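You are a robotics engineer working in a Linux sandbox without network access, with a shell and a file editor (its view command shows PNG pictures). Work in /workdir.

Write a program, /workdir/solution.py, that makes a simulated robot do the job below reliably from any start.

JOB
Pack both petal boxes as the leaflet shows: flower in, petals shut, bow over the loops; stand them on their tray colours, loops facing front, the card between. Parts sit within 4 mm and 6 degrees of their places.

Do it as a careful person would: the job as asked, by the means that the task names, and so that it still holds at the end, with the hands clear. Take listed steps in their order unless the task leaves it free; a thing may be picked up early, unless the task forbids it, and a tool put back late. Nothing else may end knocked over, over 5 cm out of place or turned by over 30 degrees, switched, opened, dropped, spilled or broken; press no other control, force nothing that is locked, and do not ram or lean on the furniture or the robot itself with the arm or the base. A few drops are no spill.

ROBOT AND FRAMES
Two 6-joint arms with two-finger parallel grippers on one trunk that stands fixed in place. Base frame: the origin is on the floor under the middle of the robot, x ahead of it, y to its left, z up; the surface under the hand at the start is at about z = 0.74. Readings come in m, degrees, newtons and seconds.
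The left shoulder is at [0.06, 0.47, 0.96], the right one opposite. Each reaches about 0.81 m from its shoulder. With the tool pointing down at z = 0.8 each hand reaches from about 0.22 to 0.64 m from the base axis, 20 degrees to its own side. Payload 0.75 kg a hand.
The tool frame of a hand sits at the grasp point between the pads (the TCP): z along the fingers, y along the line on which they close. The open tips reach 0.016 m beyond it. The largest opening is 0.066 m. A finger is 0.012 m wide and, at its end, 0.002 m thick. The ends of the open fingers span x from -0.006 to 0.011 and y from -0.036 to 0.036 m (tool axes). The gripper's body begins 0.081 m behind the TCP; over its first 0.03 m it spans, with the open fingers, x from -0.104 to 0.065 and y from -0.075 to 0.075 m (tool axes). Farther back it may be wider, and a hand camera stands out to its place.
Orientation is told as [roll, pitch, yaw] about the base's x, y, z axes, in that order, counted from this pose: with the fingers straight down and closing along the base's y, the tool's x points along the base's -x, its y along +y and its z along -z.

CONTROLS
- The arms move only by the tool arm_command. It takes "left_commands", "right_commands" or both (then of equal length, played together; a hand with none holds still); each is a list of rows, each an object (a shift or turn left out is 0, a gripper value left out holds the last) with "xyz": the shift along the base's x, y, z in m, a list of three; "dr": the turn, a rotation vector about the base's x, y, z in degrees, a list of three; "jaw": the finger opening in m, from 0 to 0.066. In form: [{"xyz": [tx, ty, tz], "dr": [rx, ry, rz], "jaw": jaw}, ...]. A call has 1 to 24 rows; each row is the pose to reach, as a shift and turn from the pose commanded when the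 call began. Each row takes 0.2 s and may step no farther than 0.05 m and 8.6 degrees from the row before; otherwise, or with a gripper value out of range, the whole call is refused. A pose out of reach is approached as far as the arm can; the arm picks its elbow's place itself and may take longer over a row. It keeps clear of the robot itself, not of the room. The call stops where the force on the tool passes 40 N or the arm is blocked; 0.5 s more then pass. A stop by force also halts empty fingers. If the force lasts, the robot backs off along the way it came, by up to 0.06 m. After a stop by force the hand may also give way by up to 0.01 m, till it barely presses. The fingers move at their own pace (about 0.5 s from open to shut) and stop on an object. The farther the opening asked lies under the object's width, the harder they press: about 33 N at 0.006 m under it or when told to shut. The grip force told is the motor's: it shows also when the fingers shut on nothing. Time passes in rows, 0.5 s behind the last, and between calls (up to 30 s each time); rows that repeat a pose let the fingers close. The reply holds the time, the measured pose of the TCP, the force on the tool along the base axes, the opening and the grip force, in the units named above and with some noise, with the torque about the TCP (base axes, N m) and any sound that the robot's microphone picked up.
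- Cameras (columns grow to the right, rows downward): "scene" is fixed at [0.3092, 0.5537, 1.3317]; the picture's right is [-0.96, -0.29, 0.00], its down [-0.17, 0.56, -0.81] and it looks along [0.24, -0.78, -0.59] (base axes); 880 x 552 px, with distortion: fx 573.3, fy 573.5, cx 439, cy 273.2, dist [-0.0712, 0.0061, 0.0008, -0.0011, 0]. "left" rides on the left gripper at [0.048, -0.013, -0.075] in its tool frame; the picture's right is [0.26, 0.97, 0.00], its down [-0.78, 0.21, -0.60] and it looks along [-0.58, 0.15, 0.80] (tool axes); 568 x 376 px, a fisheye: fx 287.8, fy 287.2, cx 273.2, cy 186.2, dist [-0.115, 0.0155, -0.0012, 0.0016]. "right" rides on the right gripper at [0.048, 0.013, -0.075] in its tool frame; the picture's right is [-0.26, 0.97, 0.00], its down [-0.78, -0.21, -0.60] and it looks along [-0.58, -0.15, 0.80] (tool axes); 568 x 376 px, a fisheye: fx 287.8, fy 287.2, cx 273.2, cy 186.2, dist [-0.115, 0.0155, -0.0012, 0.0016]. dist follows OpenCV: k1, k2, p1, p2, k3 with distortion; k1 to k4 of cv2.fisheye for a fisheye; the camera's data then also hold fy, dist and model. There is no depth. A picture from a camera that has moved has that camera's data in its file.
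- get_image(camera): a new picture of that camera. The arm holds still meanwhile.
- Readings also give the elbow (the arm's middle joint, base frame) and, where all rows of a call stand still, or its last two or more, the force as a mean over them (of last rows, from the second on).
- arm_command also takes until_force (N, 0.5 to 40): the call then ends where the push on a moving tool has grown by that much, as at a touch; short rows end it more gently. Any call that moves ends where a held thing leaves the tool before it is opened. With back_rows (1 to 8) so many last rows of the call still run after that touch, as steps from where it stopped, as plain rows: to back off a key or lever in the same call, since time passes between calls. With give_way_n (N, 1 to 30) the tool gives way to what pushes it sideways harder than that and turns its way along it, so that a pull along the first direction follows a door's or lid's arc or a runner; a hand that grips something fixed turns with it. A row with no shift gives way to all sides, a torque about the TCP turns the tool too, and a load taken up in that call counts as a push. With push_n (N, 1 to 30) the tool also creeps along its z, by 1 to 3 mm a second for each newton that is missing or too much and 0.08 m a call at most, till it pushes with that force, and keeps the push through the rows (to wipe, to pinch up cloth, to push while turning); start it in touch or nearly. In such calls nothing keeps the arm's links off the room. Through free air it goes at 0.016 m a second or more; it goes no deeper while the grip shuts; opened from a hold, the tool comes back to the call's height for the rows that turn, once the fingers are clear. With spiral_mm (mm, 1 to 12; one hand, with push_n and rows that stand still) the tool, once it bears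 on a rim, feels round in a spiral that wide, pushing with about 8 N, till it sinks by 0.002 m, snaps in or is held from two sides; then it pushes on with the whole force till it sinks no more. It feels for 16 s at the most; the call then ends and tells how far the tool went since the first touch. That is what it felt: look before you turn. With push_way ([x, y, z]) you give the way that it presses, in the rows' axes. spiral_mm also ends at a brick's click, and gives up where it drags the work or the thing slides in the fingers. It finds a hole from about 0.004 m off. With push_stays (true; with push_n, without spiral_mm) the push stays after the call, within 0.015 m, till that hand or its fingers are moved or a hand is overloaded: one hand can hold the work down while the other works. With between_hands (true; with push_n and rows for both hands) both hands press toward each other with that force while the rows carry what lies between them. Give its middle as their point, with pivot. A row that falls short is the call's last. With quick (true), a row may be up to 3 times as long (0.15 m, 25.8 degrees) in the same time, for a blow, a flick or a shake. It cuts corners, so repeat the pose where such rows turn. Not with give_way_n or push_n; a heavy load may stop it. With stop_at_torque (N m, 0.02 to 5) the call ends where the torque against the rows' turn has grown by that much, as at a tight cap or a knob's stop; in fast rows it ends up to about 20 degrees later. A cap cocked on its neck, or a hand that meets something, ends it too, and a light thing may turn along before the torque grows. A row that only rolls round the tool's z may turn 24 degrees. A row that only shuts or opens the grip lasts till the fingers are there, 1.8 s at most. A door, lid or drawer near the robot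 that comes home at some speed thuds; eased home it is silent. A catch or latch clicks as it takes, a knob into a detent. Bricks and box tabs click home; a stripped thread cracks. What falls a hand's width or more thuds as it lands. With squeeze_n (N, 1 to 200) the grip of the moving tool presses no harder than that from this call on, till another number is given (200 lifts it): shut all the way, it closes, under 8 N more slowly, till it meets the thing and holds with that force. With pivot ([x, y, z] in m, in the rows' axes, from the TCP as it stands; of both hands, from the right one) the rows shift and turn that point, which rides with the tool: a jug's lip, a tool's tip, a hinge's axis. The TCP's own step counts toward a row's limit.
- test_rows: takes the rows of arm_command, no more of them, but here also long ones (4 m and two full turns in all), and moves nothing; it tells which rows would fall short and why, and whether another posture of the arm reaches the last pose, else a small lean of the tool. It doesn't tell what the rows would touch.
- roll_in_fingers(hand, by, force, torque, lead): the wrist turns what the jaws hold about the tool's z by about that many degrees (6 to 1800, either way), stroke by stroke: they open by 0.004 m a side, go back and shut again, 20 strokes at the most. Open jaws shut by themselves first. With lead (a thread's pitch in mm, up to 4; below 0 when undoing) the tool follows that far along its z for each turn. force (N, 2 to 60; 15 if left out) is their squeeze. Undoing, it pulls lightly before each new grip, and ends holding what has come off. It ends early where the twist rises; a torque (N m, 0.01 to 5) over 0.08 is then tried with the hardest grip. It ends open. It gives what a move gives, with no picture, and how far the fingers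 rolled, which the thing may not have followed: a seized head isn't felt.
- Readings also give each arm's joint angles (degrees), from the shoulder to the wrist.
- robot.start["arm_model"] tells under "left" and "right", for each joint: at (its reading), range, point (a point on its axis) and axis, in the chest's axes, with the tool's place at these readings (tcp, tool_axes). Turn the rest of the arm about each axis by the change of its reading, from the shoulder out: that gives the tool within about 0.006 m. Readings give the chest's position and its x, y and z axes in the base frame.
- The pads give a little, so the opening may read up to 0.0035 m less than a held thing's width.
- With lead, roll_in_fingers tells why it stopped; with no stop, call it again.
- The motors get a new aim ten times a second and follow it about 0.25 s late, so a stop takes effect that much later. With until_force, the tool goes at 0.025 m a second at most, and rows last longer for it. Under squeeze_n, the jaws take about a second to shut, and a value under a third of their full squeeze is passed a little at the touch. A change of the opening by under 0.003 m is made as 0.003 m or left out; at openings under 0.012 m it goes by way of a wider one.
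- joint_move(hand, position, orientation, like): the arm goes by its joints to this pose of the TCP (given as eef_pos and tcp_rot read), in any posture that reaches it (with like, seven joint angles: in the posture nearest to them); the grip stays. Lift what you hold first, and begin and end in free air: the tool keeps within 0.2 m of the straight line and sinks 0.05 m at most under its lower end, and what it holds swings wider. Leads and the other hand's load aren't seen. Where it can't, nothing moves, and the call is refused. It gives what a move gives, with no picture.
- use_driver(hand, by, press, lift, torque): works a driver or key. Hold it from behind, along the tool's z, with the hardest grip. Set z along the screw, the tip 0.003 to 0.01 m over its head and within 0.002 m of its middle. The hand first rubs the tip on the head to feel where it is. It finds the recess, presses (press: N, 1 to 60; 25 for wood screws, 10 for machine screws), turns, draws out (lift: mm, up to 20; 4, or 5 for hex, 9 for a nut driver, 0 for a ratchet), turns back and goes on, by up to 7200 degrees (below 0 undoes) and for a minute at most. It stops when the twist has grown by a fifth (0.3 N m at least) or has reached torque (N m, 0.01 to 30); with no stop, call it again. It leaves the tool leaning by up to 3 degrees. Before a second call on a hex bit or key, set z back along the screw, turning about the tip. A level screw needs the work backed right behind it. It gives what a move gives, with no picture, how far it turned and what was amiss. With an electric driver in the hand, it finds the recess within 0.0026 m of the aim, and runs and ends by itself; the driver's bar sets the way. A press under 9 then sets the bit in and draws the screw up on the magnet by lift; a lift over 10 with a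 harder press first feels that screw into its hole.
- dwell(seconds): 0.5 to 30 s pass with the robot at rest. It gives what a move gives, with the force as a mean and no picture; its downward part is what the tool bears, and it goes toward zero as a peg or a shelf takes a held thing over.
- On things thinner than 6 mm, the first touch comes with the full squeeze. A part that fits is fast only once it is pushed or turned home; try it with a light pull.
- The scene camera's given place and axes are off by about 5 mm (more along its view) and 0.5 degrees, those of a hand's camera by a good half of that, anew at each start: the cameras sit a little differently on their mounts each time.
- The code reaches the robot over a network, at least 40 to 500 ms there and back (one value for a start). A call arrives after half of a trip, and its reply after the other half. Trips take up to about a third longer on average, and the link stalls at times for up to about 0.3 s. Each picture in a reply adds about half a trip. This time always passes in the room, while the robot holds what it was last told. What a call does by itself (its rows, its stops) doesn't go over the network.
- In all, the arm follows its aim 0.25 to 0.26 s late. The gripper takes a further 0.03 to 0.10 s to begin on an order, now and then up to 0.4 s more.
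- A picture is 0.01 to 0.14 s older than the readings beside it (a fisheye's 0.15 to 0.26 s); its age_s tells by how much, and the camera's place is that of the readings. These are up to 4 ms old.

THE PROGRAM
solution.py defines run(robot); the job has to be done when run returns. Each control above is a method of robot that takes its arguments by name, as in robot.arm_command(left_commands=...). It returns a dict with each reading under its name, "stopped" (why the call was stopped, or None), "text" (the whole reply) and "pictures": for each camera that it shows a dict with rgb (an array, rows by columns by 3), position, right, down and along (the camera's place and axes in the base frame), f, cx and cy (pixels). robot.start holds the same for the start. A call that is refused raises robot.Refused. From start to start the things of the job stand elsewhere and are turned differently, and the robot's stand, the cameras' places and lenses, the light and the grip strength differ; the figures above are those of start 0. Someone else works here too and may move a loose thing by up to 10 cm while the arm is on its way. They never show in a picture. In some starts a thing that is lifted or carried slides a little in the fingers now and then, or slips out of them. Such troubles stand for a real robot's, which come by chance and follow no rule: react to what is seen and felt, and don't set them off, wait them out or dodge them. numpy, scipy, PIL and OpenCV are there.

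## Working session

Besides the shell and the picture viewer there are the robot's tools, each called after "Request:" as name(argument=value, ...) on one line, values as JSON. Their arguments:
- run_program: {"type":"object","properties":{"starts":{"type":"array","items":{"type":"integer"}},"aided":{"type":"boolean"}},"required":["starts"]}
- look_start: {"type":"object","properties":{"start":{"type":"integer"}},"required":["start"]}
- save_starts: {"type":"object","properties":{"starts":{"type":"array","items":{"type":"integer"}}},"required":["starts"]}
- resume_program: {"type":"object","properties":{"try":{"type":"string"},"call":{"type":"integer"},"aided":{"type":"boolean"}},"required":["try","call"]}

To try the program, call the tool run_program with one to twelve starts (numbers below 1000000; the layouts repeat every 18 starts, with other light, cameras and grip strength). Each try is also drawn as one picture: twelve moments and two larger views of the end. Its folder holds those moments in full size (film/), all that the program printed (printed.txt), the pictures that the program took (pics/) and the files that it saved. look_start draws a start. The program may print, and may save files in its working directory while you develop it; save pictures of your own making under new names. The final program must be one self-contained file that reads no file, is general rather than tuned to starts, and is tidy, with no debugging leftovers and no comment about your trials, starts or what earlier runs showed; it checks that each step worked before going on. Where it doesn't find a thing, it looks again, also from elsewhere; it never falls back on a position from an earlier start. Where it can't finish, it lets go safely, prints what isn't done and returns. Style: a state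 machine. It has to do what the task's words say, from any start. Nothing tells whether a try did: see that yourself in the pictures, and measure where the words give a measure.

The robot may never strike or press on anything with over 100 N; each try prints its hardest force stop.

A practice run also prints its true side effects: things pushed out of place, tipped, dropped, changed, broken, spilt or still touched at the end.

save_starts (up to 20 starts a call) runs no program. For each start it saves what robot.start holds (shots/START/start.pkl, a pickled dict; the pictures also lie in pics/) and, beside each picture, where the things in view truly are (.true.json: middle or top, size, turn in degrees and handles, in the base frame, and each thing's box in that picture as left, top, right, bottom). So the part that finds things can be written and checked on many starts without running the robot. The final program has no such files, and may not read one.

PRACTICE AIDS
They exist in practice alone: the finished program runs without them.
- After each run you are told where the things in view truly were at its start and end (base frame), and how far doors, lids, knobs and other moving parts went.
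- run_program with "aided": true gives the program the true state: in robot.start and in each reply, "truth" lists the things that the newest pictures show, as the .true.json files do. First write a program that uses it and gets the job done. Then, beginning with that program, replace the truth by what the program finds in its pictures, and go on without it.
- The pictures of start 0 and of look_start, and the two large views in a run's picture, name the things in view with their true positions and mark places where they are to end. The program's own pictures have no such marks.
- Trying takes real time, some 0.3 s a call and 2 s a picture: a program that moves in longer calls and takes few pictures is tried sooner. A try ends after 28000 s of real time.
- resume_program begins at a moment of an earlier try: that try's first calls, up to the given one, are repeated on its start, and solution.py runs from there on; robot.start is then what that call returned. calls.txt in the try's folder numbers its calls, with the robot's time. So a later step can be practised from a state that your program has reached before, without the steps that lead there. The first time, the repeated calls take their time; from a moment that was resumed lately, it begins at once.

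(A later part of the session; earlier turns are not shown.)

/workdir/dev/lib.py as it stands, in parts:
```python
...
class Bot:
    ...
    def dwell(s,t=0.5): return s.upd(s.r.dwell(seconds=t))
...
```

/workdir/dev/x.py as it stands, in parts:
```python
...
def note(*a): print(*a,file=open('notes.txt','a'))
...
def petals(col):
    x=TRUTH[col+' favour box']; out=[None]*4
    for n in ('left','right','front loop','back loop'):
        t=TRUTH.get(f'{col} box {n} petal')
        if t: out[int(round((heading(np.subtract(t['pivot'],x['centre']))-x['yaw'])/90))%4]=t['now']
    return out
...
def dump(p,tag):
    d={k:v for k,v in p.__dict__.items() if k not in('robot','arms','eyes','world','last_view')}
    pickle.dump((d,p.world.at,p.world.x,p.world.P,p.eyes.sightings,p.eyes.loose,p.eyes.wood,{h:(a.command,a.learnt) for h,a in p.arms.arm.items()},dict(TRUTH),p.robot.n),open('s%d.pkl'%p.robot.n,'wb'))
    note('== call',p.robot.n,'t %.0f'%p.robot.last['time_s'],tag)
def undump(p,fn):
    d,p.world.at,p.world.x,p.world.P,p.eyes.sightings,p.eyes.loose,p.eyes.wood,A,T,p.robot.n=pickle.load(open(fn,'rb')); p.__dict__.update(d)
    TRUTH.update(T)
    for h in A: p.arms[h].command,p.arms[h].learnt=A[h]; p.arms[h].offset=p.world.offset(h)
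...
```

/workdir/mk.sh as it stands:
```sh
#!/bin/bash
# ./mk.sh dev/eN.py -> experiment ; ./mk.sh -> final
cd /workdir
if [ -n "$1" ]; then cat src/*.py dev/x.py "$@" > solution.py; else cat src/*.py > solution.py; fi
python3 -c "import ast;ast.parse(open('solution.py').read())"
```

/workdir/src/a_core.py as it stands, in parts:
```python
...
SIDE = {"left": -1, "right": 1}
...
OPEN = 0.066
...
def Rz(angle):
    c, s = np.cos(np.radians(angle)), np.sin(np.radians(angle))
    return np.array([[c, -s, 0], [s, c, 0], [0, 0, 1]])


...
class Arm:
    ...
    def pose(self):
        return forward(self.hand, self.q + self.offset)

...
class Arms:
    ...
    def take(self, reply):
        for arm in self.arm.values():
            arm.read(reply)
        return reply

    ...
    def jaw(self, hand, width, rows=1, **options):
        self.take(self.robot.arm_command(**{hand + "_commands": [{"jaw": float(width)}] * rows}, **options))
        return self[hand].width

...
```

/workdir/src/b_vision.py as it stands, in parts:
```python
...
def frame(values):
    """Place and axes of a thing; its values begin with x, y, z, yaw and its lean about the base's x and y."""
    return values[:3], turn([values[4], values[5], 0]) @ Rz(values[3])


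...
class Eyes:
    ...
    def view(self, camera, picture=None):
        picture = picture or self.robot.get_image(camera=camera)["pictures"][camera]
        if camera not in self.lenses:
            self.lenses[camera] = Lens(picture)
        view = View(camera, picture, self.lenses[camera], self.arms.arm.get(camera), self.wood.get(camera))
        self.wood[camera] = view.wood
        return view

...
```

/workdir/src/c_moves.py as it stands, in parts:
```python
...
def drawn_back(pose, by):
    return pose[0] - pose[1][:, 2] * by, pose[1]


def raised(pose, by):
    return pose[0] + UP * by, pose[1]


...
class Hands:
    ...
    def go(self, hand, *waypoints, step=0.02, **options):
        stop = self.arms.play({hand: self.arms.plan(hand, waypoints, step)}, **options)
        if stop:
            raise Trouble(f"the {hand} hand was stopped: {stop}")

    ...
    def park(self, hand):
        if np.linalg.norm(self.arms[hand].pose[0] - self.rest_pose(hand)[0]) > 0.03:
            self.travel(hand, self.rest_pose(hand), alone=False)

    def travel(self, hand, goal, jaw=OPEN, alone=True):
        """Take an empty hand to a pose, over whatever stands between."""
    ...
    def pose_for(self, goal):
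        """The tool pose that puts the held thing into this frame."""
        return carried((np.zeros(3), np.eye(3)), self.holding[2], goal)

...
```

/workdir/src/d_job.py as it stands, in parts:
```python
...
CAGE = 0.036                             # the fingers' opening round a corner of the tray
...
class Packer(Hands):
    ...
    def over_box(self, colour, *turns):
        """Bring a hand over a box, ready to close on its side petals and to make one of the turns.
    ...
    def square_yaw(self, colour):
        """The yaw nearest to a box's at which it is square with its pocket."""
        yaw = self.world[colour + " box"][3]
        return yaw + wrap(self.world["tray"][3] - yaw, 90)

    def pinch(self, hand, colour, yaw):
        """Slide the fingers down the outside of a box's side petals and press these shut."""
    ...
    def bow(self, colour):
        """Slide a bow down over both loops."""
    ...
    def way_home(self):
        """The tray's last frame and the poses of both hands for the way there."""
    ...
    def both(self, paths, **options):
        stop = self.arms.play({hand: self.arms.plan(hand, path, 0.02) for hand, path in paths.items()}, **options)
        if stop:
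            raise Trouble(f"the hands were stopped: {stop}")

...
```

```bash
cd /workdir && cat dev/x.py && cat dev/e30.py && cat tmp/pre.py && cat tmp/ed.py && cat dev/sheet.py && ls runs | tail -20
```

```text
# ---- development harness
import pickle,traceback,time,sys
np.set_printoptions(precision=2,suppress=True,linewidth=200)
LOG=[]; TRUTH={}; MISS=[]
TN={'green box':'green favour box','pink box':'pink favour box','tray':'wooden favour tray','rose':'yellow wax rose','peony':'purple wax peony','card':'greeting card'}
def _truth(r):
    bows=[t for t in r.get('truth',[]) or [] if t['name']=='ribbon bow']
    for t in r.get('truth',[]) or []:
        if t['name']!='ribbon bow': TRUTH[t['name']]=t
    if len(bows)==2: TRUTH['bow0'],TRUTH['bow1']=bows
    elif bows:
        t=bows[0]; ks=[k for k in TRUTH if k.startswith('bow')]; d=[np.linalg.norm(np.array(TRUTH[k]['centre'])-t['centre']) for k in ks]
        TRUTH[ks[int(np.argmin(d))] if len(ks)==2 or (d and min(d)<0.01) else 'bow%d'%len(ks)]=t
class Spy:
    def __init__(s,robot):
        s.r=robot; s.start=robot.start; s.Refused=robot.Refused; s.last=robot.start; s.n=0; _truth(robot.start); s.p=None
        LOG.append(('start',{k:v for k,v in robot.start.items() if k!='text'}))
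    def __getattr__(s,name):
        f=getattr(s.r,name)
        def call(**kw):
            r=f(**kw); s.n+=1; _truth(r)
            if name=='get_image':
                pic=dict(r['pictures'][kw['camera']]); pic['rgb']=cv2.imencode('.jpg',pic['rgb'],[1,97,cv2.IMWRITE_JPEG_SAMPLING_FACTOR,cv2.IMWRITE_JPEG_SAMPLING_FACTOR_444])[1]
                w=s.p.world; LOG.append(('pic',kw['camera'],'c%d %s'%(s.n,sys._getframe(2).f_code.co_name),pic,{k:v for k,v in s.last.items() if k not in('pictures','text','truth')},dict(TRUTH),(dict(w.at),w.x.copy(),w.P.copy(),dict(s.p.eyes.sightings),set(s.p.eyes.loose),s.p.holding)))
            elif 'left_eef_pos' in r:
                s.last=r; LOG.append(('move',{k:v for k,v in r.items() if k not in('pictures','text')},name,kw,s.n))
                extra={k:v for k,v in r.items() if k not in s.start and 'allow a turn' not in k and 'mean force' not in k and k not in('truth','stopped')}
                if extra or r['stopped']: note('  call',s.n,'stopped',r['stopped'],extra)
            return r
        return call
def note(*a): print(*a,file=open('notes.txt','a'))
def tru(n,near=None):
    ts=[t for k,t in TRUTH.items() if k==TN.get(n) or n.endswith('bow') and k.startswith('bow')]
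    return None if not ts else ts[0] if near is None else min(ts,key=lambda t:np.linalg.norm(near[:2]-t['centre'][:2]))
def petals(col):
    x=TRUTH[col+' favour box']; out=[None]*4
    for n in ('left','right','front loop','back loop'):
        t=TRUTH.get(f'{col} box {n} petal')
        if t: out[int(round((heading(np.subtract(t['pivot'],x['centre']))-x['yaw'])/90))%4]=t['now']
    return out
def tinfo(n,v):
    t=tru(n,v)
    if t is None: return ''
    return 'true %s yaw %.1f tilt %.1f %s'%(np.round(np.multiply(t['centre'],1e3)).astype(int),t['yaw'],t.get('tilt',0),petals(n.split()[0]) if 'box' in n else '')
def watch(p):
    spy=p.robot; spy.p=p; acc=p.eyes.accept; fit=p.world.fit
    def fit2(view,name,start,reaches):
        f=fit(view,name,start,reaches); v=f.x[p.world.at[name]]
        if sys._getframe(2).f_code.co_name!='take_in' and sys._getframe(3).f_code.co_name!='take_in':
            note(f'  c{spy.n} {view.camera[0]} {name}: fit {f.fitting*100:.0f} sight {f.in_sight*100:.0f} sur {f.surprise:.0f}',np.round(np.r_[v[:3]*1e3,v[3:]],1),tinfo(name,v))
        return f
    p.world.fit=fit2
    play=p.arms.play
    def play2(plans,free=True,**o):
        r=play(plans,free,**o)
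        for h,pl in plans.items(): MISS.append((spy.n,h,free,len(pl),tip_of(p.arms[h].pose)-tip_of(forward(h,pl[-1][0])),p.arms[h].q+p.arms[h].offset-pl[-1][0]))
        return r
    p.arms.play=play2
def dump(p,tag):
    d={k:v for k,v in p.__dict__.items() if k not in('robot','arms','eyes','world','last_view')}
    pickle.dump((d,p.world.at,p.world.x,p.world.P,p.eyes.sightings,p.eyes.loose,p.eyes.wood,{h:(a.command,a.learnt) for h,a in p.arms.arm.items()},dict(TRUTH),p.robot.n),open('s%d.pkl'%p.robot.n,'wb'))
    note('== call',p.robot.n,'t %.0f'%p.robot.last['time_s'],tag)
def undump(p,fn):
    d,p.world.at,p.world.x,p.world.P,p.eyes.sightings,p.eyes.loose,p.eyes.wood,A,T,p.robot.n=pickle.load(open(fn,'rb')); p.__dict__.update(d)
    TRUTH.update(T)
    for h in A: p.arms[h].command,p.arms[h].learnt=A[h]; p.arms[h].offset=p.world.offset(h)
def run(robot):
    p=Packer(Spy(robot)); watch(p)
    try: main(p)
    except Exception: note(traceback.format_exc()); print(traceback.format_exc()[-400:])
    finally: pickle.dump(LOG,open('log.pkl','wb')); pickle.dump(MISS,open('miss.pkl','wb'))
def main(p):
    undump(p,'/workdir/runs/028_start9/s154.pkl'); p.tray_fetched=True; p.packed={'rose','peony'}; p.bows={}
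    p.sink('pink'); dump(p,'sunk')
    for f in (p.shut,p.bow,p.stand):
        for c in FLOWER_OF: f(c); dump(p,f.__name__+' '+c)
    p.card(); dump(p,'card'); p.return_tray(); dump(p,'home')
    for h in SIDE: p.look(h,'green box','pink box','card')
import sys,pickle,time,glob; sys.path.insert(0,'/workdir/dev')
for _f in sorted(glob.glob('/workdir/src/*.py')): exec(compile(open(_f).read(),_f,'exec'))
np.set_printoptions(precision=2,suppress=True,linewidth=200)
from sheet import sheet,rundir
TN={'green box':'green favour box','pink box':'pink favour box','tray':'wooden favour tray','rose':'yellow wax rose','peony':'purple wax peony','card':'greeting card'}
def tru(T,n,near):
    ts=[t for k,t in T.items() if k==TN.get(n) or n.endswith('bow') and k.startswith('bow')]
    return min(ts,key=lambda t:np.linalg.norm(near[:2]-t['centre'][:2])) if ts else None
def terr(T,n,v):
    t=tru(T,n,v)
    if t is None: return '?'
    e=(v[:2]-t['centre'][:2])*1e3
    return '%.0f,%.0f'%tuple(e)+('' if n in FLOWERS else '/%.0f'%wrap(v[3]-t['yaw'],180))
class FakeRobot:
    def __init__(s,start): s.start=start
def crop(v,n,val,pose,size=240,pad=1.35):
    shapes=looks_of(n,val,pose[0]); uv=np.vstack([v.lens.project(s[1],pose) for s in shapes.values()]); c=(uv.min(0)+uv.max(0))/2; r=max(np.ptp(uv,axis=0).max()/2*pad,8); k=size/2/r
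    M=np.array([[k,0,size/2-k*c[0]],[0,k,size/2-k*c[1]]]); im=cv2.warpAffine(np.ascontiguousarray(v.rgb[...,::-1]).astype(np.uint8),M,(size,size),flags=cv2.INTER_CUBIC)
    for s in shapes.values():
        m=cv2.warpAffine(v.draw(s[0],pose,4),np.array([[k/4,0,M[0,2]-k*.375],[0,k/4,M[1,2]-k*.375]]),(size,size))>127
        cv2.drawContours(im,cv2.findContours(m.astype(np.uint8),cv2.RETR_LIST,cv2.CHAIN_APPROX_NONE)[0],-1,(0,0,255),1)
    return im
def pics(run):
    L=pickle.load(open(rundir(run)+'/log.pkl','rb')); out=[]
    for e in L:
        if e[0]=='pic':
            if e[3]['rgb'].ndim<3: e[3]['rgb']=cv2.imdecode(e[3]['rgb'],1)
            out.append(e)
    return L,out
_LENS={}
def state(L,e):
    """a Packer as it was when picture e was taken, and the view"""
    st=dict(L[0][1]); p=Packer(FakeRobot(st)); p.arms.take(e[4]); at,x,P,si,lo,ho=e[6]
    p.world.at,p.world.x,p.world.P,p.eyes.sightings,p.eyes.loose,p.holding=dict(at),x.copy(),P.copy(),dict(si),set(lo),ho
    p.eyes.lenses=_LENS.setdefault(id(L),{})
    for h in SIDE: p.arms[h].offset=p.world.offset(h)
    return p,p.eyes.view(e[1],e[3])
PAL=np.array([(90,140,190),(150,230,150),(200,170,250),(40,110,20),(110,30,200),(160,30,110),(0,220,230),(0,200,0),(220,220,220)],np.uint8)
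def classes(v): k=PAL[v.kind]; k[v.dark]=0; return k
def bgr(v): return np.ascontiguousarray(v.rgb[...,::-1]).astype(np.uint8)
class Ed:
    def __init__(s,fn): s.fn='/workdir/src/'+fn; s.s=open(s.fn).read()
    def __call__(s,a,b):
        assert s.s.count(a)==1,(s.s.count(a),a)
        s.s=s.s.replace(a,b); open(s.fn,'w').write(s.s)
    def between(s,a,b,new):
        i=s.s.index(a); j=s.s.index(b,i+1) if b else len(s.s)
        s.s=s.s[:i]+new+s.s[j:]; open(s.fn,'w').write(s.s)
import sys,cv2,pickle,numpy as np,glob
def sheet(ims,cols,fn='/workdir/tmp/s.png',scale=1.0):
    h=max(i.shape[0] for i in ims); w=max(i.shape[1] for i in ims)
    rows=(len(ims)+cols-1)//cols
    g=np.zeros((rows*h,cols*w,3),np.uint8)
    for k,i in enumerate(ims):
        g[k//cols*h:k//cols*h+i.shape[0],k%cols*w:k%cols*w+i.shape[1]]=i
    if scale!=1: g=cv2.resize(g,None,fx=scale,fy=scale,interpolation=cv2.INTER_CUBIC if scale>1 else cv2.INTER_AREA)
    cv2.imwrite(fn,g)
def rundir(a):
    n,_,s=a.partition(':')
    return sorted(glob.glob(f'/workdir/runs/{int(n):03d}_start{s or "*"}'))[0]
if __name__=='__main__':
    L=[e for e in pickle.load(open(rundir(sys.argv[1])+'/log.pkl','rb')) if e[0]=='pic']
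    idx=eval(sys.argv[2]); cols=int(sys.argv[3]); sc=float(sys.argv[4]) if len(sys.argv)>4 else 1
    ims=[]
    for i in idx:
        if i>=len(L): break
        im=L[i][3]['rgb']; im=np.ascontiguousarray((cv2.imdecode(im,1) if im.ndim<3 else im)[:,:,::-1])
        if im.shape[1]>600 and len(sys.argv)<=5: im=cv2.resize(im,(568,356),interpolation=cv2.INTER_AREA)
        if len(sys.argv)>5:
            x0,y0,x1,y1=eval(sys.argv[5]); im=np.ascontiguousarray(im[y0:y1,x0:x1])
        cv2.putText(im,f'{i} {L[i][2]}',(3,14),0,0.5,(0,255,255),1); ims.append(im)
    sheet(ims,cols,scale=sc); print(len(L))
016_start9
017_start9
018_start9
019_start9
020_start9
021_start9
022_start9
023_start9
024_start9
025_start10
025_start11
025_start16
025_start6
026_start11
026_start15
026_start9
027_start9
028_start9
029_start9
030_start9
```

View /workdir/start0/pics/000_scene.png

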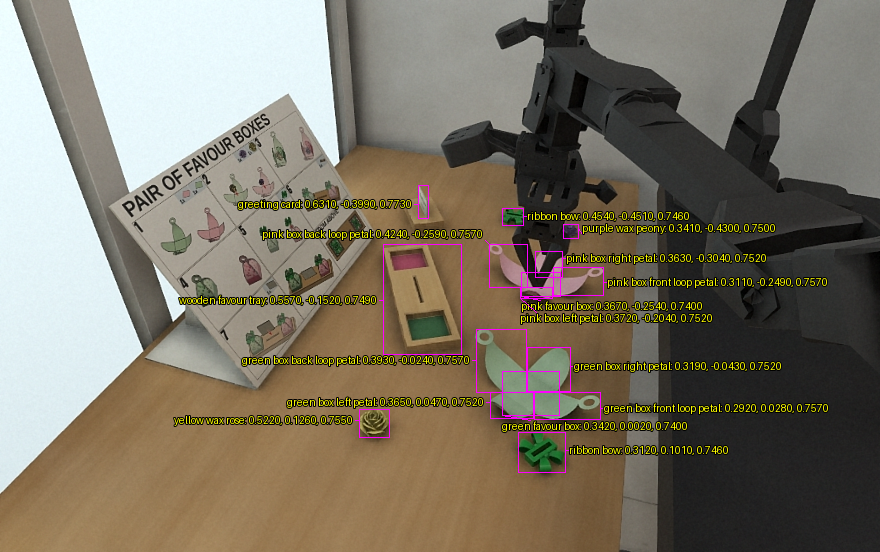

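```bash
cd /workdir && cat runs/030_start9/notes.txt | cut -c1-220; ls runs/010_start*/pics | head -40; ls tmp | head -100
```

```text
  c156 r pink box: fit 77 sight 93 sur 1 [333.5 -87.8 751.  -89.2   0.1   0.5  15.2  15.2  19.6  20.8] true [329 -92 749] yaw 90.0 tilt 0.0 [19.3, 28.1, 15.5, 14.8]
  c161 r pink box: fit 60 sight 94 sur 3 [334.4 -87.1 748.2 -89.6   0.   -0.2  13.1   8.4  20.7  22.7] true [330 -92 746] yaw 90.0 tilt 0.0 [9.3, 21.3, 11.9, 8.7]
  c161 r pink box: fit 62 sight 95 sur 3 [334.4 -87.1 748.1 -89.6   0.   -0.1  12.8   8.4  20.7  22.7] true [330 -92 746] yaw 90.0 tilt 0.0 [9.3, 21.3, 11.9, 8.7]
  c161 r pink box: fit 61 sight 95 sur 3 [334.4 -87.1 748.1 -89.6   0.1  -0.1  12.8   8.5  20.8  22.7] true [330 -92 746] yaw 90.0 tilt 0.0 [9.3, 21.3, 11.9, 8.7]
== call 161 t 336 sunk
  c164 l green box: fit 90 sight 94 sur 3 [331.6  91.9 749.1  90.7  -0.2  -0.   11.5  19.8  16.7  17.1] true [328  89 748] yaw 90.0 tilt 0.0 [9.3, 18.3, 16.1, 16.2]
  c173 l green box: fit 90 sight 80 sur 3 [331.6  91.7 746.1  95.8   0.    0.    3.    7.6   2.4   7.7] true [329  89 746] yaw 96.0 tilt 0.0 [2.0, 7.3, 2.3, 6.5]
  c173 l pink box: fit 80 sight 87 sur 2 [341.6 -87.7 748.5 -88.4  -0.1  -0.4  12.6   8.6  20.5  22.2] true [337 -91 746] yaw 92.0 tilt 0.0 [9.2, 21.3, 12.0, 8.6]
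  c175 l green box: fit 93 sight 78 sur 0 [331.5  91.8 746.1  95.5   0.   -0.    3.3   7.8   2.5   7.5] true [329  89 746] yaw 96.0 tilt 0.0 [2.0, 7.3, 2.3, 6.5]
  c182 l green box: fit 87 sight 74 sur 1 [331.6  92.1 746.   87.5   0.    0.    1.2   5.7   1.3   6.8] true [329  89 746] yaw 87.0 tilt 0.0 [0.5, 5.1, 0.7, 5.6]
  c182 l pink box: fit 82 sight 86 sur 1 [337.4 -88.3 748.6 -88.7  -0.2  -0.4  12.4   8.8  20.4  21.8] true [333 -91 746] yaw 91.0 tilt 0.0 [9.1, 21.3, 12.0, 8.6]
  c184 l green box: fit 89 sight 73 sur 0 [331.6  92.1 746.   87.4   0.    0.    1.7   5.8   1.3   6.8] true [329  89 746] yaw 87.0 tilt 0.0 [0.5, 5.1, 0.7, 5.6]
  c192 l green box: fit 98 sight 78 sur 3 [332.7  91.7 746.1  96.6  -0.    0.    2.6   7.8   2.7   7.9] true [330  89 746] yaw 97.0 tilt 0.0 [2.6, 7.4, 2.7, 7.2]
  c192 l pink box: fit 83 sight 88 sur 3 [346.4 -87.9 748.5 -87.1  -0.2  -0.4  12.2   8.6  20.3  21.8] true [342 -91 746] yaw 94.0 tilt 0.0 [9.1, 21.4, 12.1, 8.6]
  c194 l green box: fit 98 sight 80 sur 0 [332.7  91.6 746.1  96.5   0.    0.    3.4   7.9   2.6   8. ] true [330  89 746] yaw 97.0 tilt 0.0 [2.6, 7.4, 2.7, 7.2]
  c202 l green box: fit 95 sight 75 sur 0 [333.   92.1 746.   88.9   0.    0.    1.5   5.6   0.9   6.1] true [331  89 746] yaw 89.0 tilt 0.0 [0.4, 5.1, 0.5, 5.4]
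  c202 l pink box: fit 83 sight 88 sur 1 [343.2 -87.5 748.5 -87.8  -0.3  -0.4  12.    8.5  20.3  21.5] true [340 -91 746] yaw 93.0 tilt 0.0 [9.0, 21.4, 12.1, 8.6]
== call 202 t 409 shut green
  c205 r pink box: fit 63 sight 92 sur 1 [343.6 -87.3 748.4 -87.6  -0.4  -0.4  11.9   8.5  19.5  21.5] true [340 -91 746] yaw 93.0 tilt 0.0 [9.0, 21.4, 12.1, 8.6]
  c216 r pink box: fit 93 sight 72 sur 0 [342.7 -86.7 746.  -82.9   0.   -0.    0.5   5.5  -0.1   5.9] true [339 -91 746] yaw 97.0 tilt 0.0 [0.3, 5.0, 0.4, 5.3]
  c216 r green box: fit 82 sight 67 sur 2 [332.2  91.7 746.   89.    0.    0.    3.4   6.3   0.7   6.4] true [330  89 746] yaw 90.0 tilt 0.0 [4.1, 8.7, 4.1, 8.9]
== call 216 t 437 shut pink
  c219 l second bow: fit 95 sight 100 sur 0 [438.  288.1 740.  -11.   -0.   -0. ] true [438 282 746] yaw 169.0 tilt 0.0 
  c226 l green box: fit 56 sight 48 sur 0 [332.   91.7 746.   89.4   0.    0.    3.4   6.4   0.7   6.5] true [330  89 746] yaw 90.0 tilt 0.0 [4.1, 8.7, 4.1, 8.9]
  c226 l second bow: fit 93 sight 81 sur 0 [329.5  61.4 849.1 -90.7  -0.3   0.7] true [327  57 853] yaw 89.0 tilt 1.0 
Traceback (most recent call last):
  File "solution.py", line 1757, in run
    try: main(p)
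         ~~~~^^^
  File "solution.py", line 1764, in main
    for c in FLOWER_OF: f(c); dump(p,f.__name__+' '+c)
                        ~^^^
  File "solution.py", line 1577, in bow
    raise Trouble(f"the {box} does not show under its bow")
<run_path>.Trouble: the green box does not show under its bow

000_left.json
000_left.png
000_right.json
000_right.png
000_scene.json
000_scene.png
004_left.json
004_left.png
010_left.json
010_left.png
016_left.json
016_left.png
022_right.json
022_right.png
028_right.json
028_right.png
034_right.json
034_right.png
039_right.json
039_right.png
047_left.json
047_left.png
049_left.json
049_left.png
051_left.json
051_left.png
054_left.json
054_left.png
D.pkl
a1.py
a2.py
a3.py
a4.py
b1.py
boxz.npy
c1.py
ed.py
f1.py
f2.py
f3.py
f4.py
k1.py
lay.pkl
lay.py
leaf.png
o.pkl
o1
p1.py
p2.py
p3.py
plot.py
poses.pkl
pre.py
r1.py
s.png
s1.png
scenes0.png
scenes1.png
scenes2.png
t.py
t1.py
t2.py
t3.py
t4.py
t5.py
u1.py
u2.py
u3.py
u4.py
u5.py
u6.py
u7.py
v1.py
v2.py
v3.py
z.py
```

View /workdir/tmp/leaf.png

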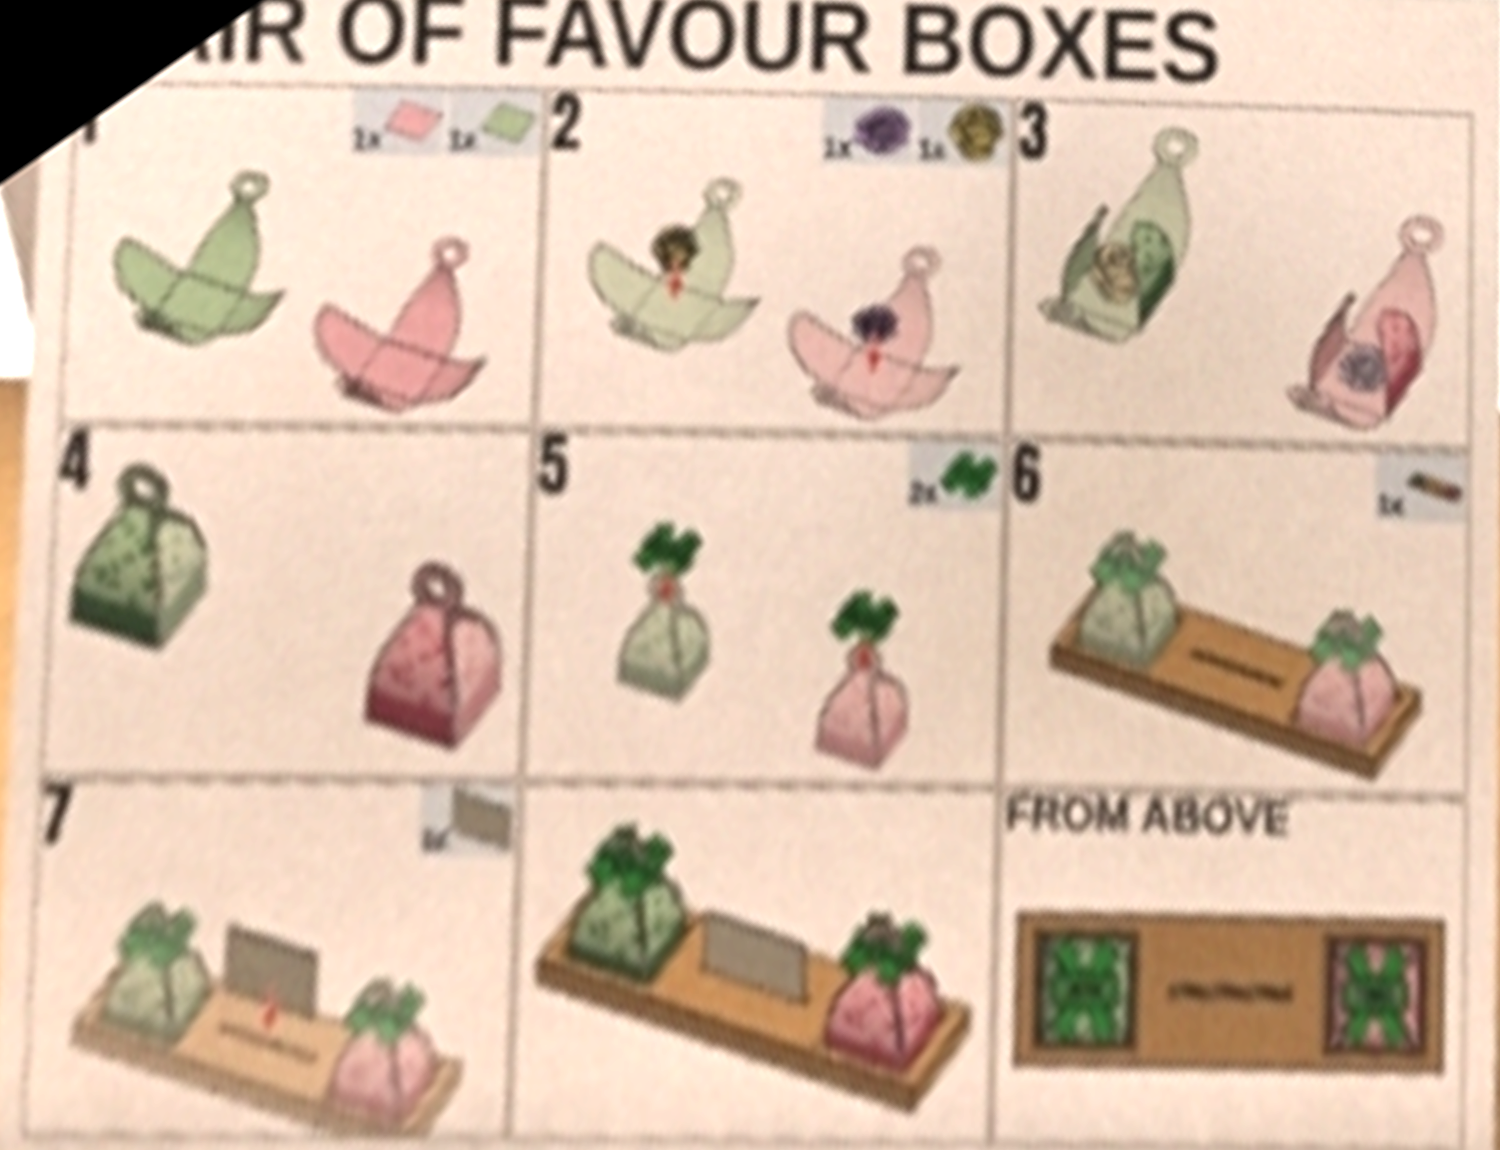

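```bash
cd /workdir && cat shots/0/*.true.json 2>/dev/null | head -c 5000; ls shots | head -30; ls shots/0 shots/0/pics
```

```text
0
1
10
11
12
13
14
15
16
17
2
3
4
5
6
7
8
9
shots/0:
pics
start.pkl

shots/0/pics:
000_left.json
000_left.png
000_left.true.json
000_right.json
000_right.png
000_right.true.json
000_scene.json
000_scene.png
000_scene.true.json
```

```bash
cd /workdir && ls runs/030_start9/*.pkl && cat > dev/e31.py <<'EOF'
def peek(p,tag):
    p.eyes.view('scene')
    t=TRUTH['wooden favour tray']
    note(tag,'t %.0f'%p.robot.last['time_s'],'tray',t['centre'],t['yaw'],*[(c,TRUTH[c+' favour box']['yaw'],petals(c)) for c in ('green','pink')])
def main(p):
    undump(p,'/workdir/runs/030_start9/s202.pkl')
    p.park('left'); peek(p,'parked')
    for i in range(2):
        p.robot.dwell(seconds=30); peek(p,'dwell')
    dump(p,'dwelt')
    start = frame(p.world["tray"])
    end, paths = p.way_home()
    note('home',p.tray_home[0],end[0],len(paths['left']))
    for hand in sorted(SIDE, key=lambda hand: abs(p.arms[hand].pose[0][1])):
        p.travel(hand, drawn_back(paths[hand][0], 0.05), CAGE, alone=False)
    dump(p,'before cage'); p.eyes.view('left'); p.eyes.view('right')
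    p.both({hand: [drawn_back(path[0], 0.015), path[0], path[0]] for hand, path in paths.items()})
    p.eyes.view('left'); p.eyes.view('right'); peek(p,'caged')
    n=len(paths['left'])
    for k in range(0,n,5):
        p.both({h:q[k:k+5] for h,q in paths.items()},free=False); p.eyes.view('left'); peek(p,'slid')
    p.both({hand: [drawn_back(path[-1], 0.03), (*drawn_back(path[-1], 0.09), OPEN)] for hand, path in paths.items()})
    p.eyes.view('left'); p.eyes.view('right'); peek(p,'done')
EOF
./mk.sh dev/e31.py
```

```text
runs/030_start9/log.pkl
runs/030_start9/miss.pkl
runs/030_start9/s161.pkl
runs/030_start9/s202.pkl
runs/030_start9/s216.pkl
```

Request:
resume_program(try="030_start9", call=202, aided=true)

```text
start 9: the program ran to its end; ended at 509 s after 30 calls; force stops 0; side effects: none; picture: runs/031_start9/film.png
truly, at the start (base frame, m): wooden favour tray middle [0.51, -0.004, 0.749], turned -80.0 degrees; green favour box middle [0.374, -0.015, 0.74], turned 61.0 degrees; yellow wax rose middle [0.258, 0.172, 0.755], turned -19.0 degrees; ribbon bow middle [0.438, 0.282, 0.746], turned 169.0 degrees; pink favour box middle [0.398, -0.227, 0.74], turned 99.0 degrees; purple wax peony middle [0.394, -0.398, 0.75], turned -135.0 degrees; ribbon bow middle [0.259, -0.261, 0.746], turned 107.0 degrees; greeting card middle [0.519, -0.218, 0.773], turned -95.0 degrees; pink box front loop petal middle [0.407, -0.283, 0.757], turned to 72.1 degrees (shut 0.0, open 70.0); pink box left petal middle [0.348, -0.235, 0.752], turned to 72.2 degrees (shut 0.0, open 70.0); pink box right petal middle [0.448, -0.219, 0.752], turned to 72.2 degrees (shut 0.0, open 70.0); pink box back loop petal middle [0.389, -0.171, 0.757], turned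 to 72.1 degrees (shut 0.0, open 70.0); card holder middle [0.519, -0.218, 0.75], turned -95.0 degrees; green box left petal middle [0.33, 0.009, 0.752], turned to 72.2 degrees (shut 0.0, open 70.0); green box back loop petal middle [0.401, 0.035, 0.757], turned to 72.1 degrees (shut 0.0, open 70.0); green box front loop petal middle [0.346, -0.065, 0.757], turned to 72.1 degrees (shut 0.0, open 70.0)
truly, at the end (base frame, m): wooden favour tray middle [0.508, 0.012, 0.749], turned -80.0 degrees; green favour box middle [0.492, 0.1, 0.746], turned 100.0 degrees; yellow wax rose middle [0.492, 0.101, 0.762], turned -6.0 degrees; ribbon bow middle [0.438, 0.282, 0.746], turned 169.0 degrees; pink favour box middle [0.525, -0.076, 0.746], turned 100.0 degrees; purple wax peony middle [0.523, -0.077, 0.757], turned -127.0 degrees; ribbon bow middle [0.259, -0.261, 0.746], turned 107.0 degrees; greeting card middle [0.519, -0.218, 0.773], turned -95.0 degrees; green box back loop petal middle [0.487, 0.127, 0.78], turned to 10.2 degrees (shut 0.0, open 70.0); pink box front loop petal middle [0.53, -0.104, 0.78], turned to 12.2 degrees (shut 0.0, open 70.0); green box left petal middle [0.462, 0.095, 0.772], turned to 14.7 degrees (shut 0.0, open 70.0); pink box left petal middle [0.492, -0.082, 0.771], turned to 21.5 degrees (shut 0.0, open 70.0); green box front loop petal middle [0.497, 0.073, 0.78], turned to 11.0 degrees (shut 0.0, open 70.0); pink box back loop petal middle [0.521, -0.05, 0.78], turned to 9.0 degrees (shut 0.0, open 70.0); green box right petal middle [0.523, 0.106, 0.772], turned to 15.5 degrees (shut 0.0, open 70.0); pink box right petal middle [0.553, -0.071, 0.772], turned to 8.5 degrees (shut 0.0, open 70.0)
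truly, parts that move: pink box front loop petal turns from 0 (shut) to 70 (open) degrees: 72.1 at the start, 11.9 to 72.1 on the way, 12.2 at the end; pink box left petal turns from 0 (shut) to 70 (open) degrees: 72.2 at the start, 21.3 to 72.2 on the way, 21.5 at the end; pink box right petal turns from 0 (shut) to 70 (open) degrees: 72.2 at the start, 8.4 to 72.2 on the way, 8.5 at the end; pink box back loop petal turns from 0 (shut) to 70 (open) degrees: 72.1 at the start, 9 to 72.1 on the way, 9 at the end; green box left petal turns from 0 (shut) to 70 (open) degrees: 72.2 at the start, -0 to 72.2 on the way, 14.7 at the end; green box back loop petal turns from 0 (shut) to 70 (open) degrees: 72.1 at the start, -0 to 72.1 on the way, 10.2 at the end; green box front loop petal turns from 0 (shut) to 70 (open) degrees: 72.1 at the start, -0 to 72.1 on the way, 11 at the end; green box right petal turns from 0 (shut) to 70 (open) degrees: 16.6 at the start, -0 to 16.6 on the way, 15.5 at the end
```

```bash
cd /workdir && cat runs/031_start9/notes.txt | cut -c1-220; python3 dev/sheet.py 31 "[3,4,5,6,7,8]" 3 0.8
```

```text
parked t 414 tray [0.335, -0.001, 0.749] -87.0 ('green', 89.0, [0.4, 5.1, 0.5, 5.4]) ('pink', 93.0, [9.0, 21.4, 12.1, 8.6])
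dwell t 446 tray [0.335, -0.001, 0.749] -87.0 ('green', 89.0, [0.4, 5.1, 0.5, 5.4]) ('pink', 93.0, [9.0, 21.4, 12.1, 8.6])
dwell t 477 tray [0.335, -0.001, 0.749] -87.0 ('green', 89.0, [0.4, 5.1, 0.5, 5.4]) ('pink', 93.0, [9.0, 21.4, 12.1, 8.6])
== call 208 t 477 dwelt
home [0.51 0.   0.74] [0.51 0.02 0.74] 17
== call 210 t 488 before cage
caged t 491 tray [0.335, -0.001, 0.749] -87.0 ('green', 89.0, [0.4, 5.1, 0.5, 5.4]) ('pink', 93.0, [9.0, 21.4, 12.1, 8.6])
slid t 494 tray [0.376, 0.002, 0.749] -86.0 ('green', 92.0, [4.1, 9.0, 4.8, 9.3]) ('pink', 94.0, [9.0, 21.3, 12.1, 8.5])
slid t 498 tray [0.431, 0.006, 0.749] -83.0 ('green', 95.0, [6.8, 11.8, 7.9, 12.1]) ('pink', 97.0, [9.0, 21.4, 12.1, 8.5])
slid t 501 tray [0.486, 0.01, 0.749] -81.0 ('green', 99.0, [10.2, 14.7, 10.9, 15.5]) ('pink', 99.0, [9.0, 21.4, 12.1, 8.4])
slid t 504 tray [0.508, 0.012, 0.749] -80.0 ('green', 100.0, [10.2, 14.7, 10.9, 15.5]) ('pink', 100.0, [9.0, 21.4, 12.1, 8.4])
done t 507 tray [0.508, 0.012, 0.749] -80.0 ('green', 100.0, [10.2, 14.7, 11.0, 15.5]) ('pink', 100.0, [9.0, 21.5, 12.2, 8.5])
19
```

View /workdir/tmp/s.png

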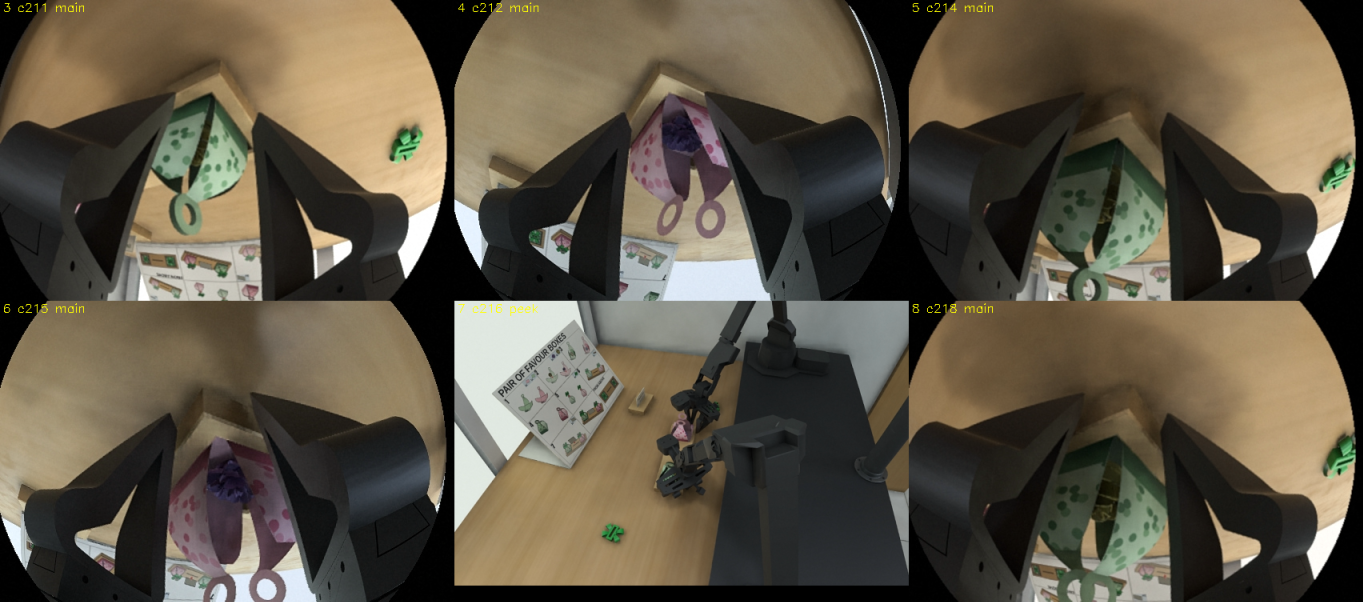

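```bash
cd /workdir && cat dev/e21.py dev/e22.py dev/e23.py | cut -c1-260; cat runs/021_start9/notes.txt runs/022_start9/notes.txt 2>/dev/null | cut -c1-200 | head -60
```

```text
def main(x):
    undump(x,'/workdir/runs/020_start9/d8.pkl'); A=x.arms; col='green'; L,Rt='left','right'
    held,R2=pickle.load(open('/workdir/runs/019_start9/h.pkl','rb'))
    o,Z=bframe(x.w['green box']); o=o+[-.001,-.003,0]
    def rep(tag): x.view(Rt); st(col,tag); print('    bow',(tbow(o)-np.r_[tbox(col)[:4],0])*[1e3,1e3,1,1e3,1],'w',A[L].width)
    p,R=A[Rt].pose; go(x,Rt,p-R[:,2]*.05,R)
    go(x,L,*at_tip(o+UP*.048,R2),step=.012); go(x,L,*at_tip(o+UP*.036,R2),jaw=.056,step=.004); rep('down')
    A.jaw(L,.043,6,squeeze_n=6); rep('shut'); A.jaw(L,.043,24); rep('held'); x.view(L)
    A.jaw(L,.066,4); rep('open')
    A.jaw(L,.04,10,squeeze_n=25); rep('hard'); A.jaw(L,.04,24); A.jaw(L,.066,4); rep('open')
def main(x):
    undump(x,'/workdir/runs/020_start9/d8.pkl'); A=x.arms; col='green'; L,Rt='left','right'
    held,R2=pickle.load(open('/workdir/runs/019_start9/h.pkl','rb'))
    o,Z=bframe(x.w['green box']); o=o+[-.001,-.003,0]
    def rep(tag): x.view(Rt); st(col,tag); print('    bow',(tbow(o)-np.r_[tbox(col)[:4],0])*[1e3,1e3,1,1e3,1],'w',A[L].width,'F',A[L].force,'tip',(tip_of(x,L)-o)*1e3)
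    p,R=A[Rt].pose; go(x,Rt,p-R[:,2]*.06,R)
    go(x,L,*at_tip(o+UP*.062,R2),step=.012); A.jaw(L,0,squeeze_n=35); rep('grip')
    for z in (.052,.042,.030):
        r=go(x,L,*at_tip(o+UP*z,R2),step=.004,free=False); rep('push %.3f %s'%(z,r))
    go(x,L,*at_tip(o+UP*.064,R2),step=.01,free=False); rep('back')
    go(x,L,*at_tip(o+UP*.085,R2),step=.004,free=False); rep('pull'); x.view('scene')
    go(x,L,*at_tip(o+UP*.062,R2),step=.004,free=False); rep('down')
    A.jaw(L,.066); go(x,L,*at_tip(o+UP*.074,R2),step=.01); A.jaw(L,0,squeeze_n=3); rep('rings edge')
    go(x,L,*at_tip(o+UP*.11,R2),step=.005,free=False); rep('lift'); x.view('scene')
def main(x):
    undump(x,'/workdir/runs/016_start9/d3.pkl'); A=x.arms; col='green'; L,Rt='left','right'
    v=x.w['green box']; x.w.put('green box',np.r_[v[:3],.749,tbox(col)[4:]],[.003,.003,1,1e-3,3,3,3,3]); x.boxes(x.view(L),('green',))
    o,Z=bframe(x.w['green box']); yaw=x.w['green box'][2]
    RR=pointing(yaw-82,72,0)
    transit(x,Rt,*at_tip(o+UP*.1-RR[:,2]*.12,RR)); x.boxes(x.view(Rt),('green',))
    go(x,Rt,*at_tip(o+UP*.04-RR[:,2]*.09,RR)); x.boxes(x.view(Rt),('green',))
    RL=bestR(x,L,o+UP*.05,[pointing(yaw,0,r) for r in(0,180)])
    go(x,L,*at_tip(o+UP*.11,RL)); x.boxes(x.view(L),('green',)); o,Z=bframe(x.w['green box'])
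    def rep(tag): x.view(Rt); st(col,tag+' wL %.4f wR %.4f'%(A[L].width,A[Rt].width))
    go(x,L,*at_tip(o+UP*.052,RL),step=.012); go(x,L,*at_tip(o+UP*.050,RL),jaw=.055,squeeze_n=5)
    A.move(L,*[(*at_tip(o+UP*z,RL),min(.066,2*petal_r(z,9)+.003)) for z in (.046,.042,.038,.034,.03,.026,.022)],free=False); rep('slid')
    A.jaw(L,0,squeeze_n=6); rep('pinch'); dump(x,'d9.pkl')
    go(x,L,*at_tip(o+UP*.05,RL),step=.005,free=False); rep('lifted')
    go(x,L,*at_tip(o+UP*.019,RL),step=.004,free=False); rep('lowered')
    o[2]=.746
    go(x,Rt,*at_tip(o+UP*.044+Z[:,1]*.008,RR),step=.012); rep('R in'); go(x,Rt,*at_tip(o+UP*.039+Z[:,1]*.008,RR),step=.012)
    A.jaw(Rt,.044,5,squeeze_n=5); rep('R shut'); A.jaw(Rt,.044,15); rep('wait')
    A.jaw(L,.066,4); go(x,L,*at_tip(o+UP*.13,RL),step=.015); rep('L up')
    go(x,Rt,*at_tip(o+UP*.07+Z[:,1]*.008,RR),step=.005,free=False); rep('R lift'); x.view(L)
```

```bash
cd /workdir
cat > dev/e32.py <<'EOF'
def peek(p,tag,cam='scene'):
    p.eyes.view(cam)
    t=TRUTH['wooden favour tray']
    note(tag,'t %.0f'%p.robot.last['time_s'],'tray',t['centre'],t['yaw'],*[(c,TRUTH[c+' favour box']['yaw'],petals(c)) for c in ('green','pink')],[TRUTH[b]['centre'] for b in ('bow0','bow1')])
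def main(p):
    undump(p,'/workdir/runs/030_start9/s202.pkl')
    lg=p.let_go
    def lg2(spread):
        h=p.holding[0]; dump(p,'bow seated, held'); peek(p,'seated',h)
        p.arms.jaw(h,0,squeeze_n=35)
        pose=p.arms[h].pose
        for f in (10,20,28):
            r=p.robot.arm_command(**{h+'_commands':[{}]*12},push_n=f,push_way=[0,0,-1]); p.arms.take(r); note(f,r['text'][:700].replace('\n',' | '))
            p.arms[h].command=p.arms[h].read_pose
            peek(p,'pushed %d'%f,h)
        p.go(h,pose,pose,free=False)
        lg(spread)
    p.let_go=lg2
    p.bow('green'); p.let_go=lg; dump(p,'bow'); peek(p,'bow on')
    hand,yaw,_=p.over_box('green'); p.pinch(hand,'green',yaw)
    pose=p.pose_for((p.world['green box'][:3],Rz(p.square_yaw('green'))))
    p.go(hand,pose,pose,free=False); p.arms.jaw(hand,OPEN,2); p.go(hand,raised(pose,.08),step=.015); peek(p,'untwisted',hand)
EOF
./mk.sh dev/e32.py
```

```text
(no output)
```

Request:
resume_program(try="030_start9", call=202, aided=true)

```text
start 9: the program ran to its end; ended at 438 s after 15 calls; force stops 0; side effects: favour bow a is still touched; picture: runs/032_start9/film.png
truly, at the start (base frame, m): wooden favour tray middle [0.51, -0.004, 0.749], turned -80.0 degrees; green favour box middle [0.374, -0.015, 0.74], turned 61.0 degrees; yellow wax rose middle [0.258, 0.172, 0.755], turned -19.0 degrees; ribbon bow middle [0.438, 0.282, 0.746], turned 169.0 degrees; pink favour box middle [0.398, -0.227, 0.74], turned 99.0 degrees; purple wax peony middle [0.394, -0.398, 0.75], turned -135.0 degrees; ribbon bow middle [0.259, -0.261, 0.746], turned 107.0 degrees; greeting card middle [0.519, -0.218, 0.773], turned -95.0 degrees; pink box front loop petal middle [0.407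, -0.283, 0.757], turned to 72.1 degrees (shut 0.0, open 70.0); pink box left petal middle [0.348, -0.235, 0.752], turned to 72.2 degrees (shut 0.0, open 70.0); pink box right petal middle [0.448, -0.219, 0.752], turned to 72.2 degrees (shut 0.0, open 70.0); pink box back loop petal middle [0.389, -0.171, 0.757], turned to 72.1 degrees (shut 0.0, open 70.0); card holder middle [0.519, -0.218, 0.75], turned -95.0 degrees; green box left petal middle [0.33, 0.009, 0.752], turned to 72.2 degrees (shut 0.0, open 70.0); green box back loop petal middle [0.401, 0.035, 0.757], turned to 72.1 degrees (shut 0.0, open 70.0); green box front loop petal middle [0.346, -0.065, 0.757], turned to 72.1 degrees (shut 0.0, open 70.0)
truly, at the end (base frame, m): wooden favour tray middle [0.335, -0.001, 0.749], turned -87.0 degrees; green favour box middle [0.331, 0.088, 0.746], turned 89.0 degrees; yellow wax rose middle [0.331, 0.089, 0.761], turned -18.0 degrees; ribbon bow middle [0.331, 0.088, 0.81], turned 89.0 degrees; pink favour box middle [0.34, -0.091, 0.746], turned 93.0 degrees; purple wax peony middle [0.339, -0.091, 0.757], turned -134.0 degrees; ribbon bow middle [0.259, -0.261, 0.746], turned 107.0 degrees; greeting card middle [0.519, -0.218, 0.773], turned -95.0 degrees; green box front loop petal middle [0.33, 0.067, 0.779], turned to -0.0 degrees (shut 0.0, open 70.0); green box back loop petal middle [0.331, 0.11, 0.779], turned to -0.0 degrees (shut 0.0, open 70.0); green box right petal middle [0.357, 0.088, 0.771], turned to 4.6 degrees (shut 0.0, open 70.0); green box left petal middle [0.304, 0.089, 0.771], turned to 6.0 degrees (shut 0.0, open 70.0); pink box back loop petal middle [0.339, -0.064, 0.78], turned to 9.0 degrees (shut 0.0, open 70.0); pink box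 right petal middle [0.368, -0.09, 0.772], turned to 8.6 degrees (shut 0.0, open 70.0); pink box left petal middle [0.306, -0.092, 0.771], turned to 21.4 degrees (shut 0.0, open 70.0); pink box front loop petal middle [0.341, -0.119, 0.78], turned to 12.2 degrees (shut 0.0, open 70.0)
truly, parts that move: pink box front loop petal turns from 0 (shut) to 70 (open) degrees: 72.1 at the start, 12.1 to 72.1 on the way, 12.2 at the end; pink box left petal turns from 0 (shut) to 70 (open) degrees: 72.2 at the start, 21.4 to 72.2 on the way, 21.4 at the end; pink box right petal turns from 0 (shut) to 70 (open) degrees: 72.2 at the start, 8.6 to 72.2 on the way, 8.6 at the end; pink box back loop petal turns from 0 (shut) to 70 (open) degrees: 72.1 at the start, 9 to 72.1 on the way, 9 at the end; green box left petal turns from 0 (shut) to 70 (open) degrees: 72.2 at the start, 5.1 to 72.2 on the way, 6 at the end; green box back loop petal turns from 0 (shut) to 70 (open) degrees: 72.1 at the start, -0 to 72.1 on the way, -0 at the end; green box front loop petal turns from 0 (shut) to 70 (open) degrees: 72.1 at the start, -0 to 72.1 on the way, -0 at the end; green box right petal turns from 0 (shut) to 70 (open) degrees: 5.4 at the start, 4.6 to 5.4 on the way, 4.6 at the end
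ngs,p.eyes.loose,p.eyes.wood,{h:(a.command,a.learnt) for h,a in p.arms.arm.items()},dict(TRUTH),p.robot.n),open('s%d.pkl'%p.robot.n,'wb'))
    ~~~~~~~~~~~^^^^^^^^^^^^^^^^^^^^^^^^^^^^^^^^^^^^^^^^^^^^^^^^^^^^^^^^^^^^^^^^^^^^^^^^^^^^^^^^^^^^^^^^^^^^^^^^^^^^^^^^^^^^^^^^^^^^^^^^^^^^^^^^^^^^^^^^^^^^^^^^^^^^^^^^^^^^^^^^^^^^^^^^^^^^^^^^^^^^^^^^^^
AttributeError: Can't get local object 'main.<locals>.lg2'
```

```bash
cd /workdir && sed -i 's/p.let_go=lg2/Packer.let_go=lambda s,spread: lg2(spread)/; s/p.let_go=lg;/Packer.let_go=Hands.let_go;/' dev/e32.py && ./mk.sh dev/e32.py
```

```text
(no output)
```

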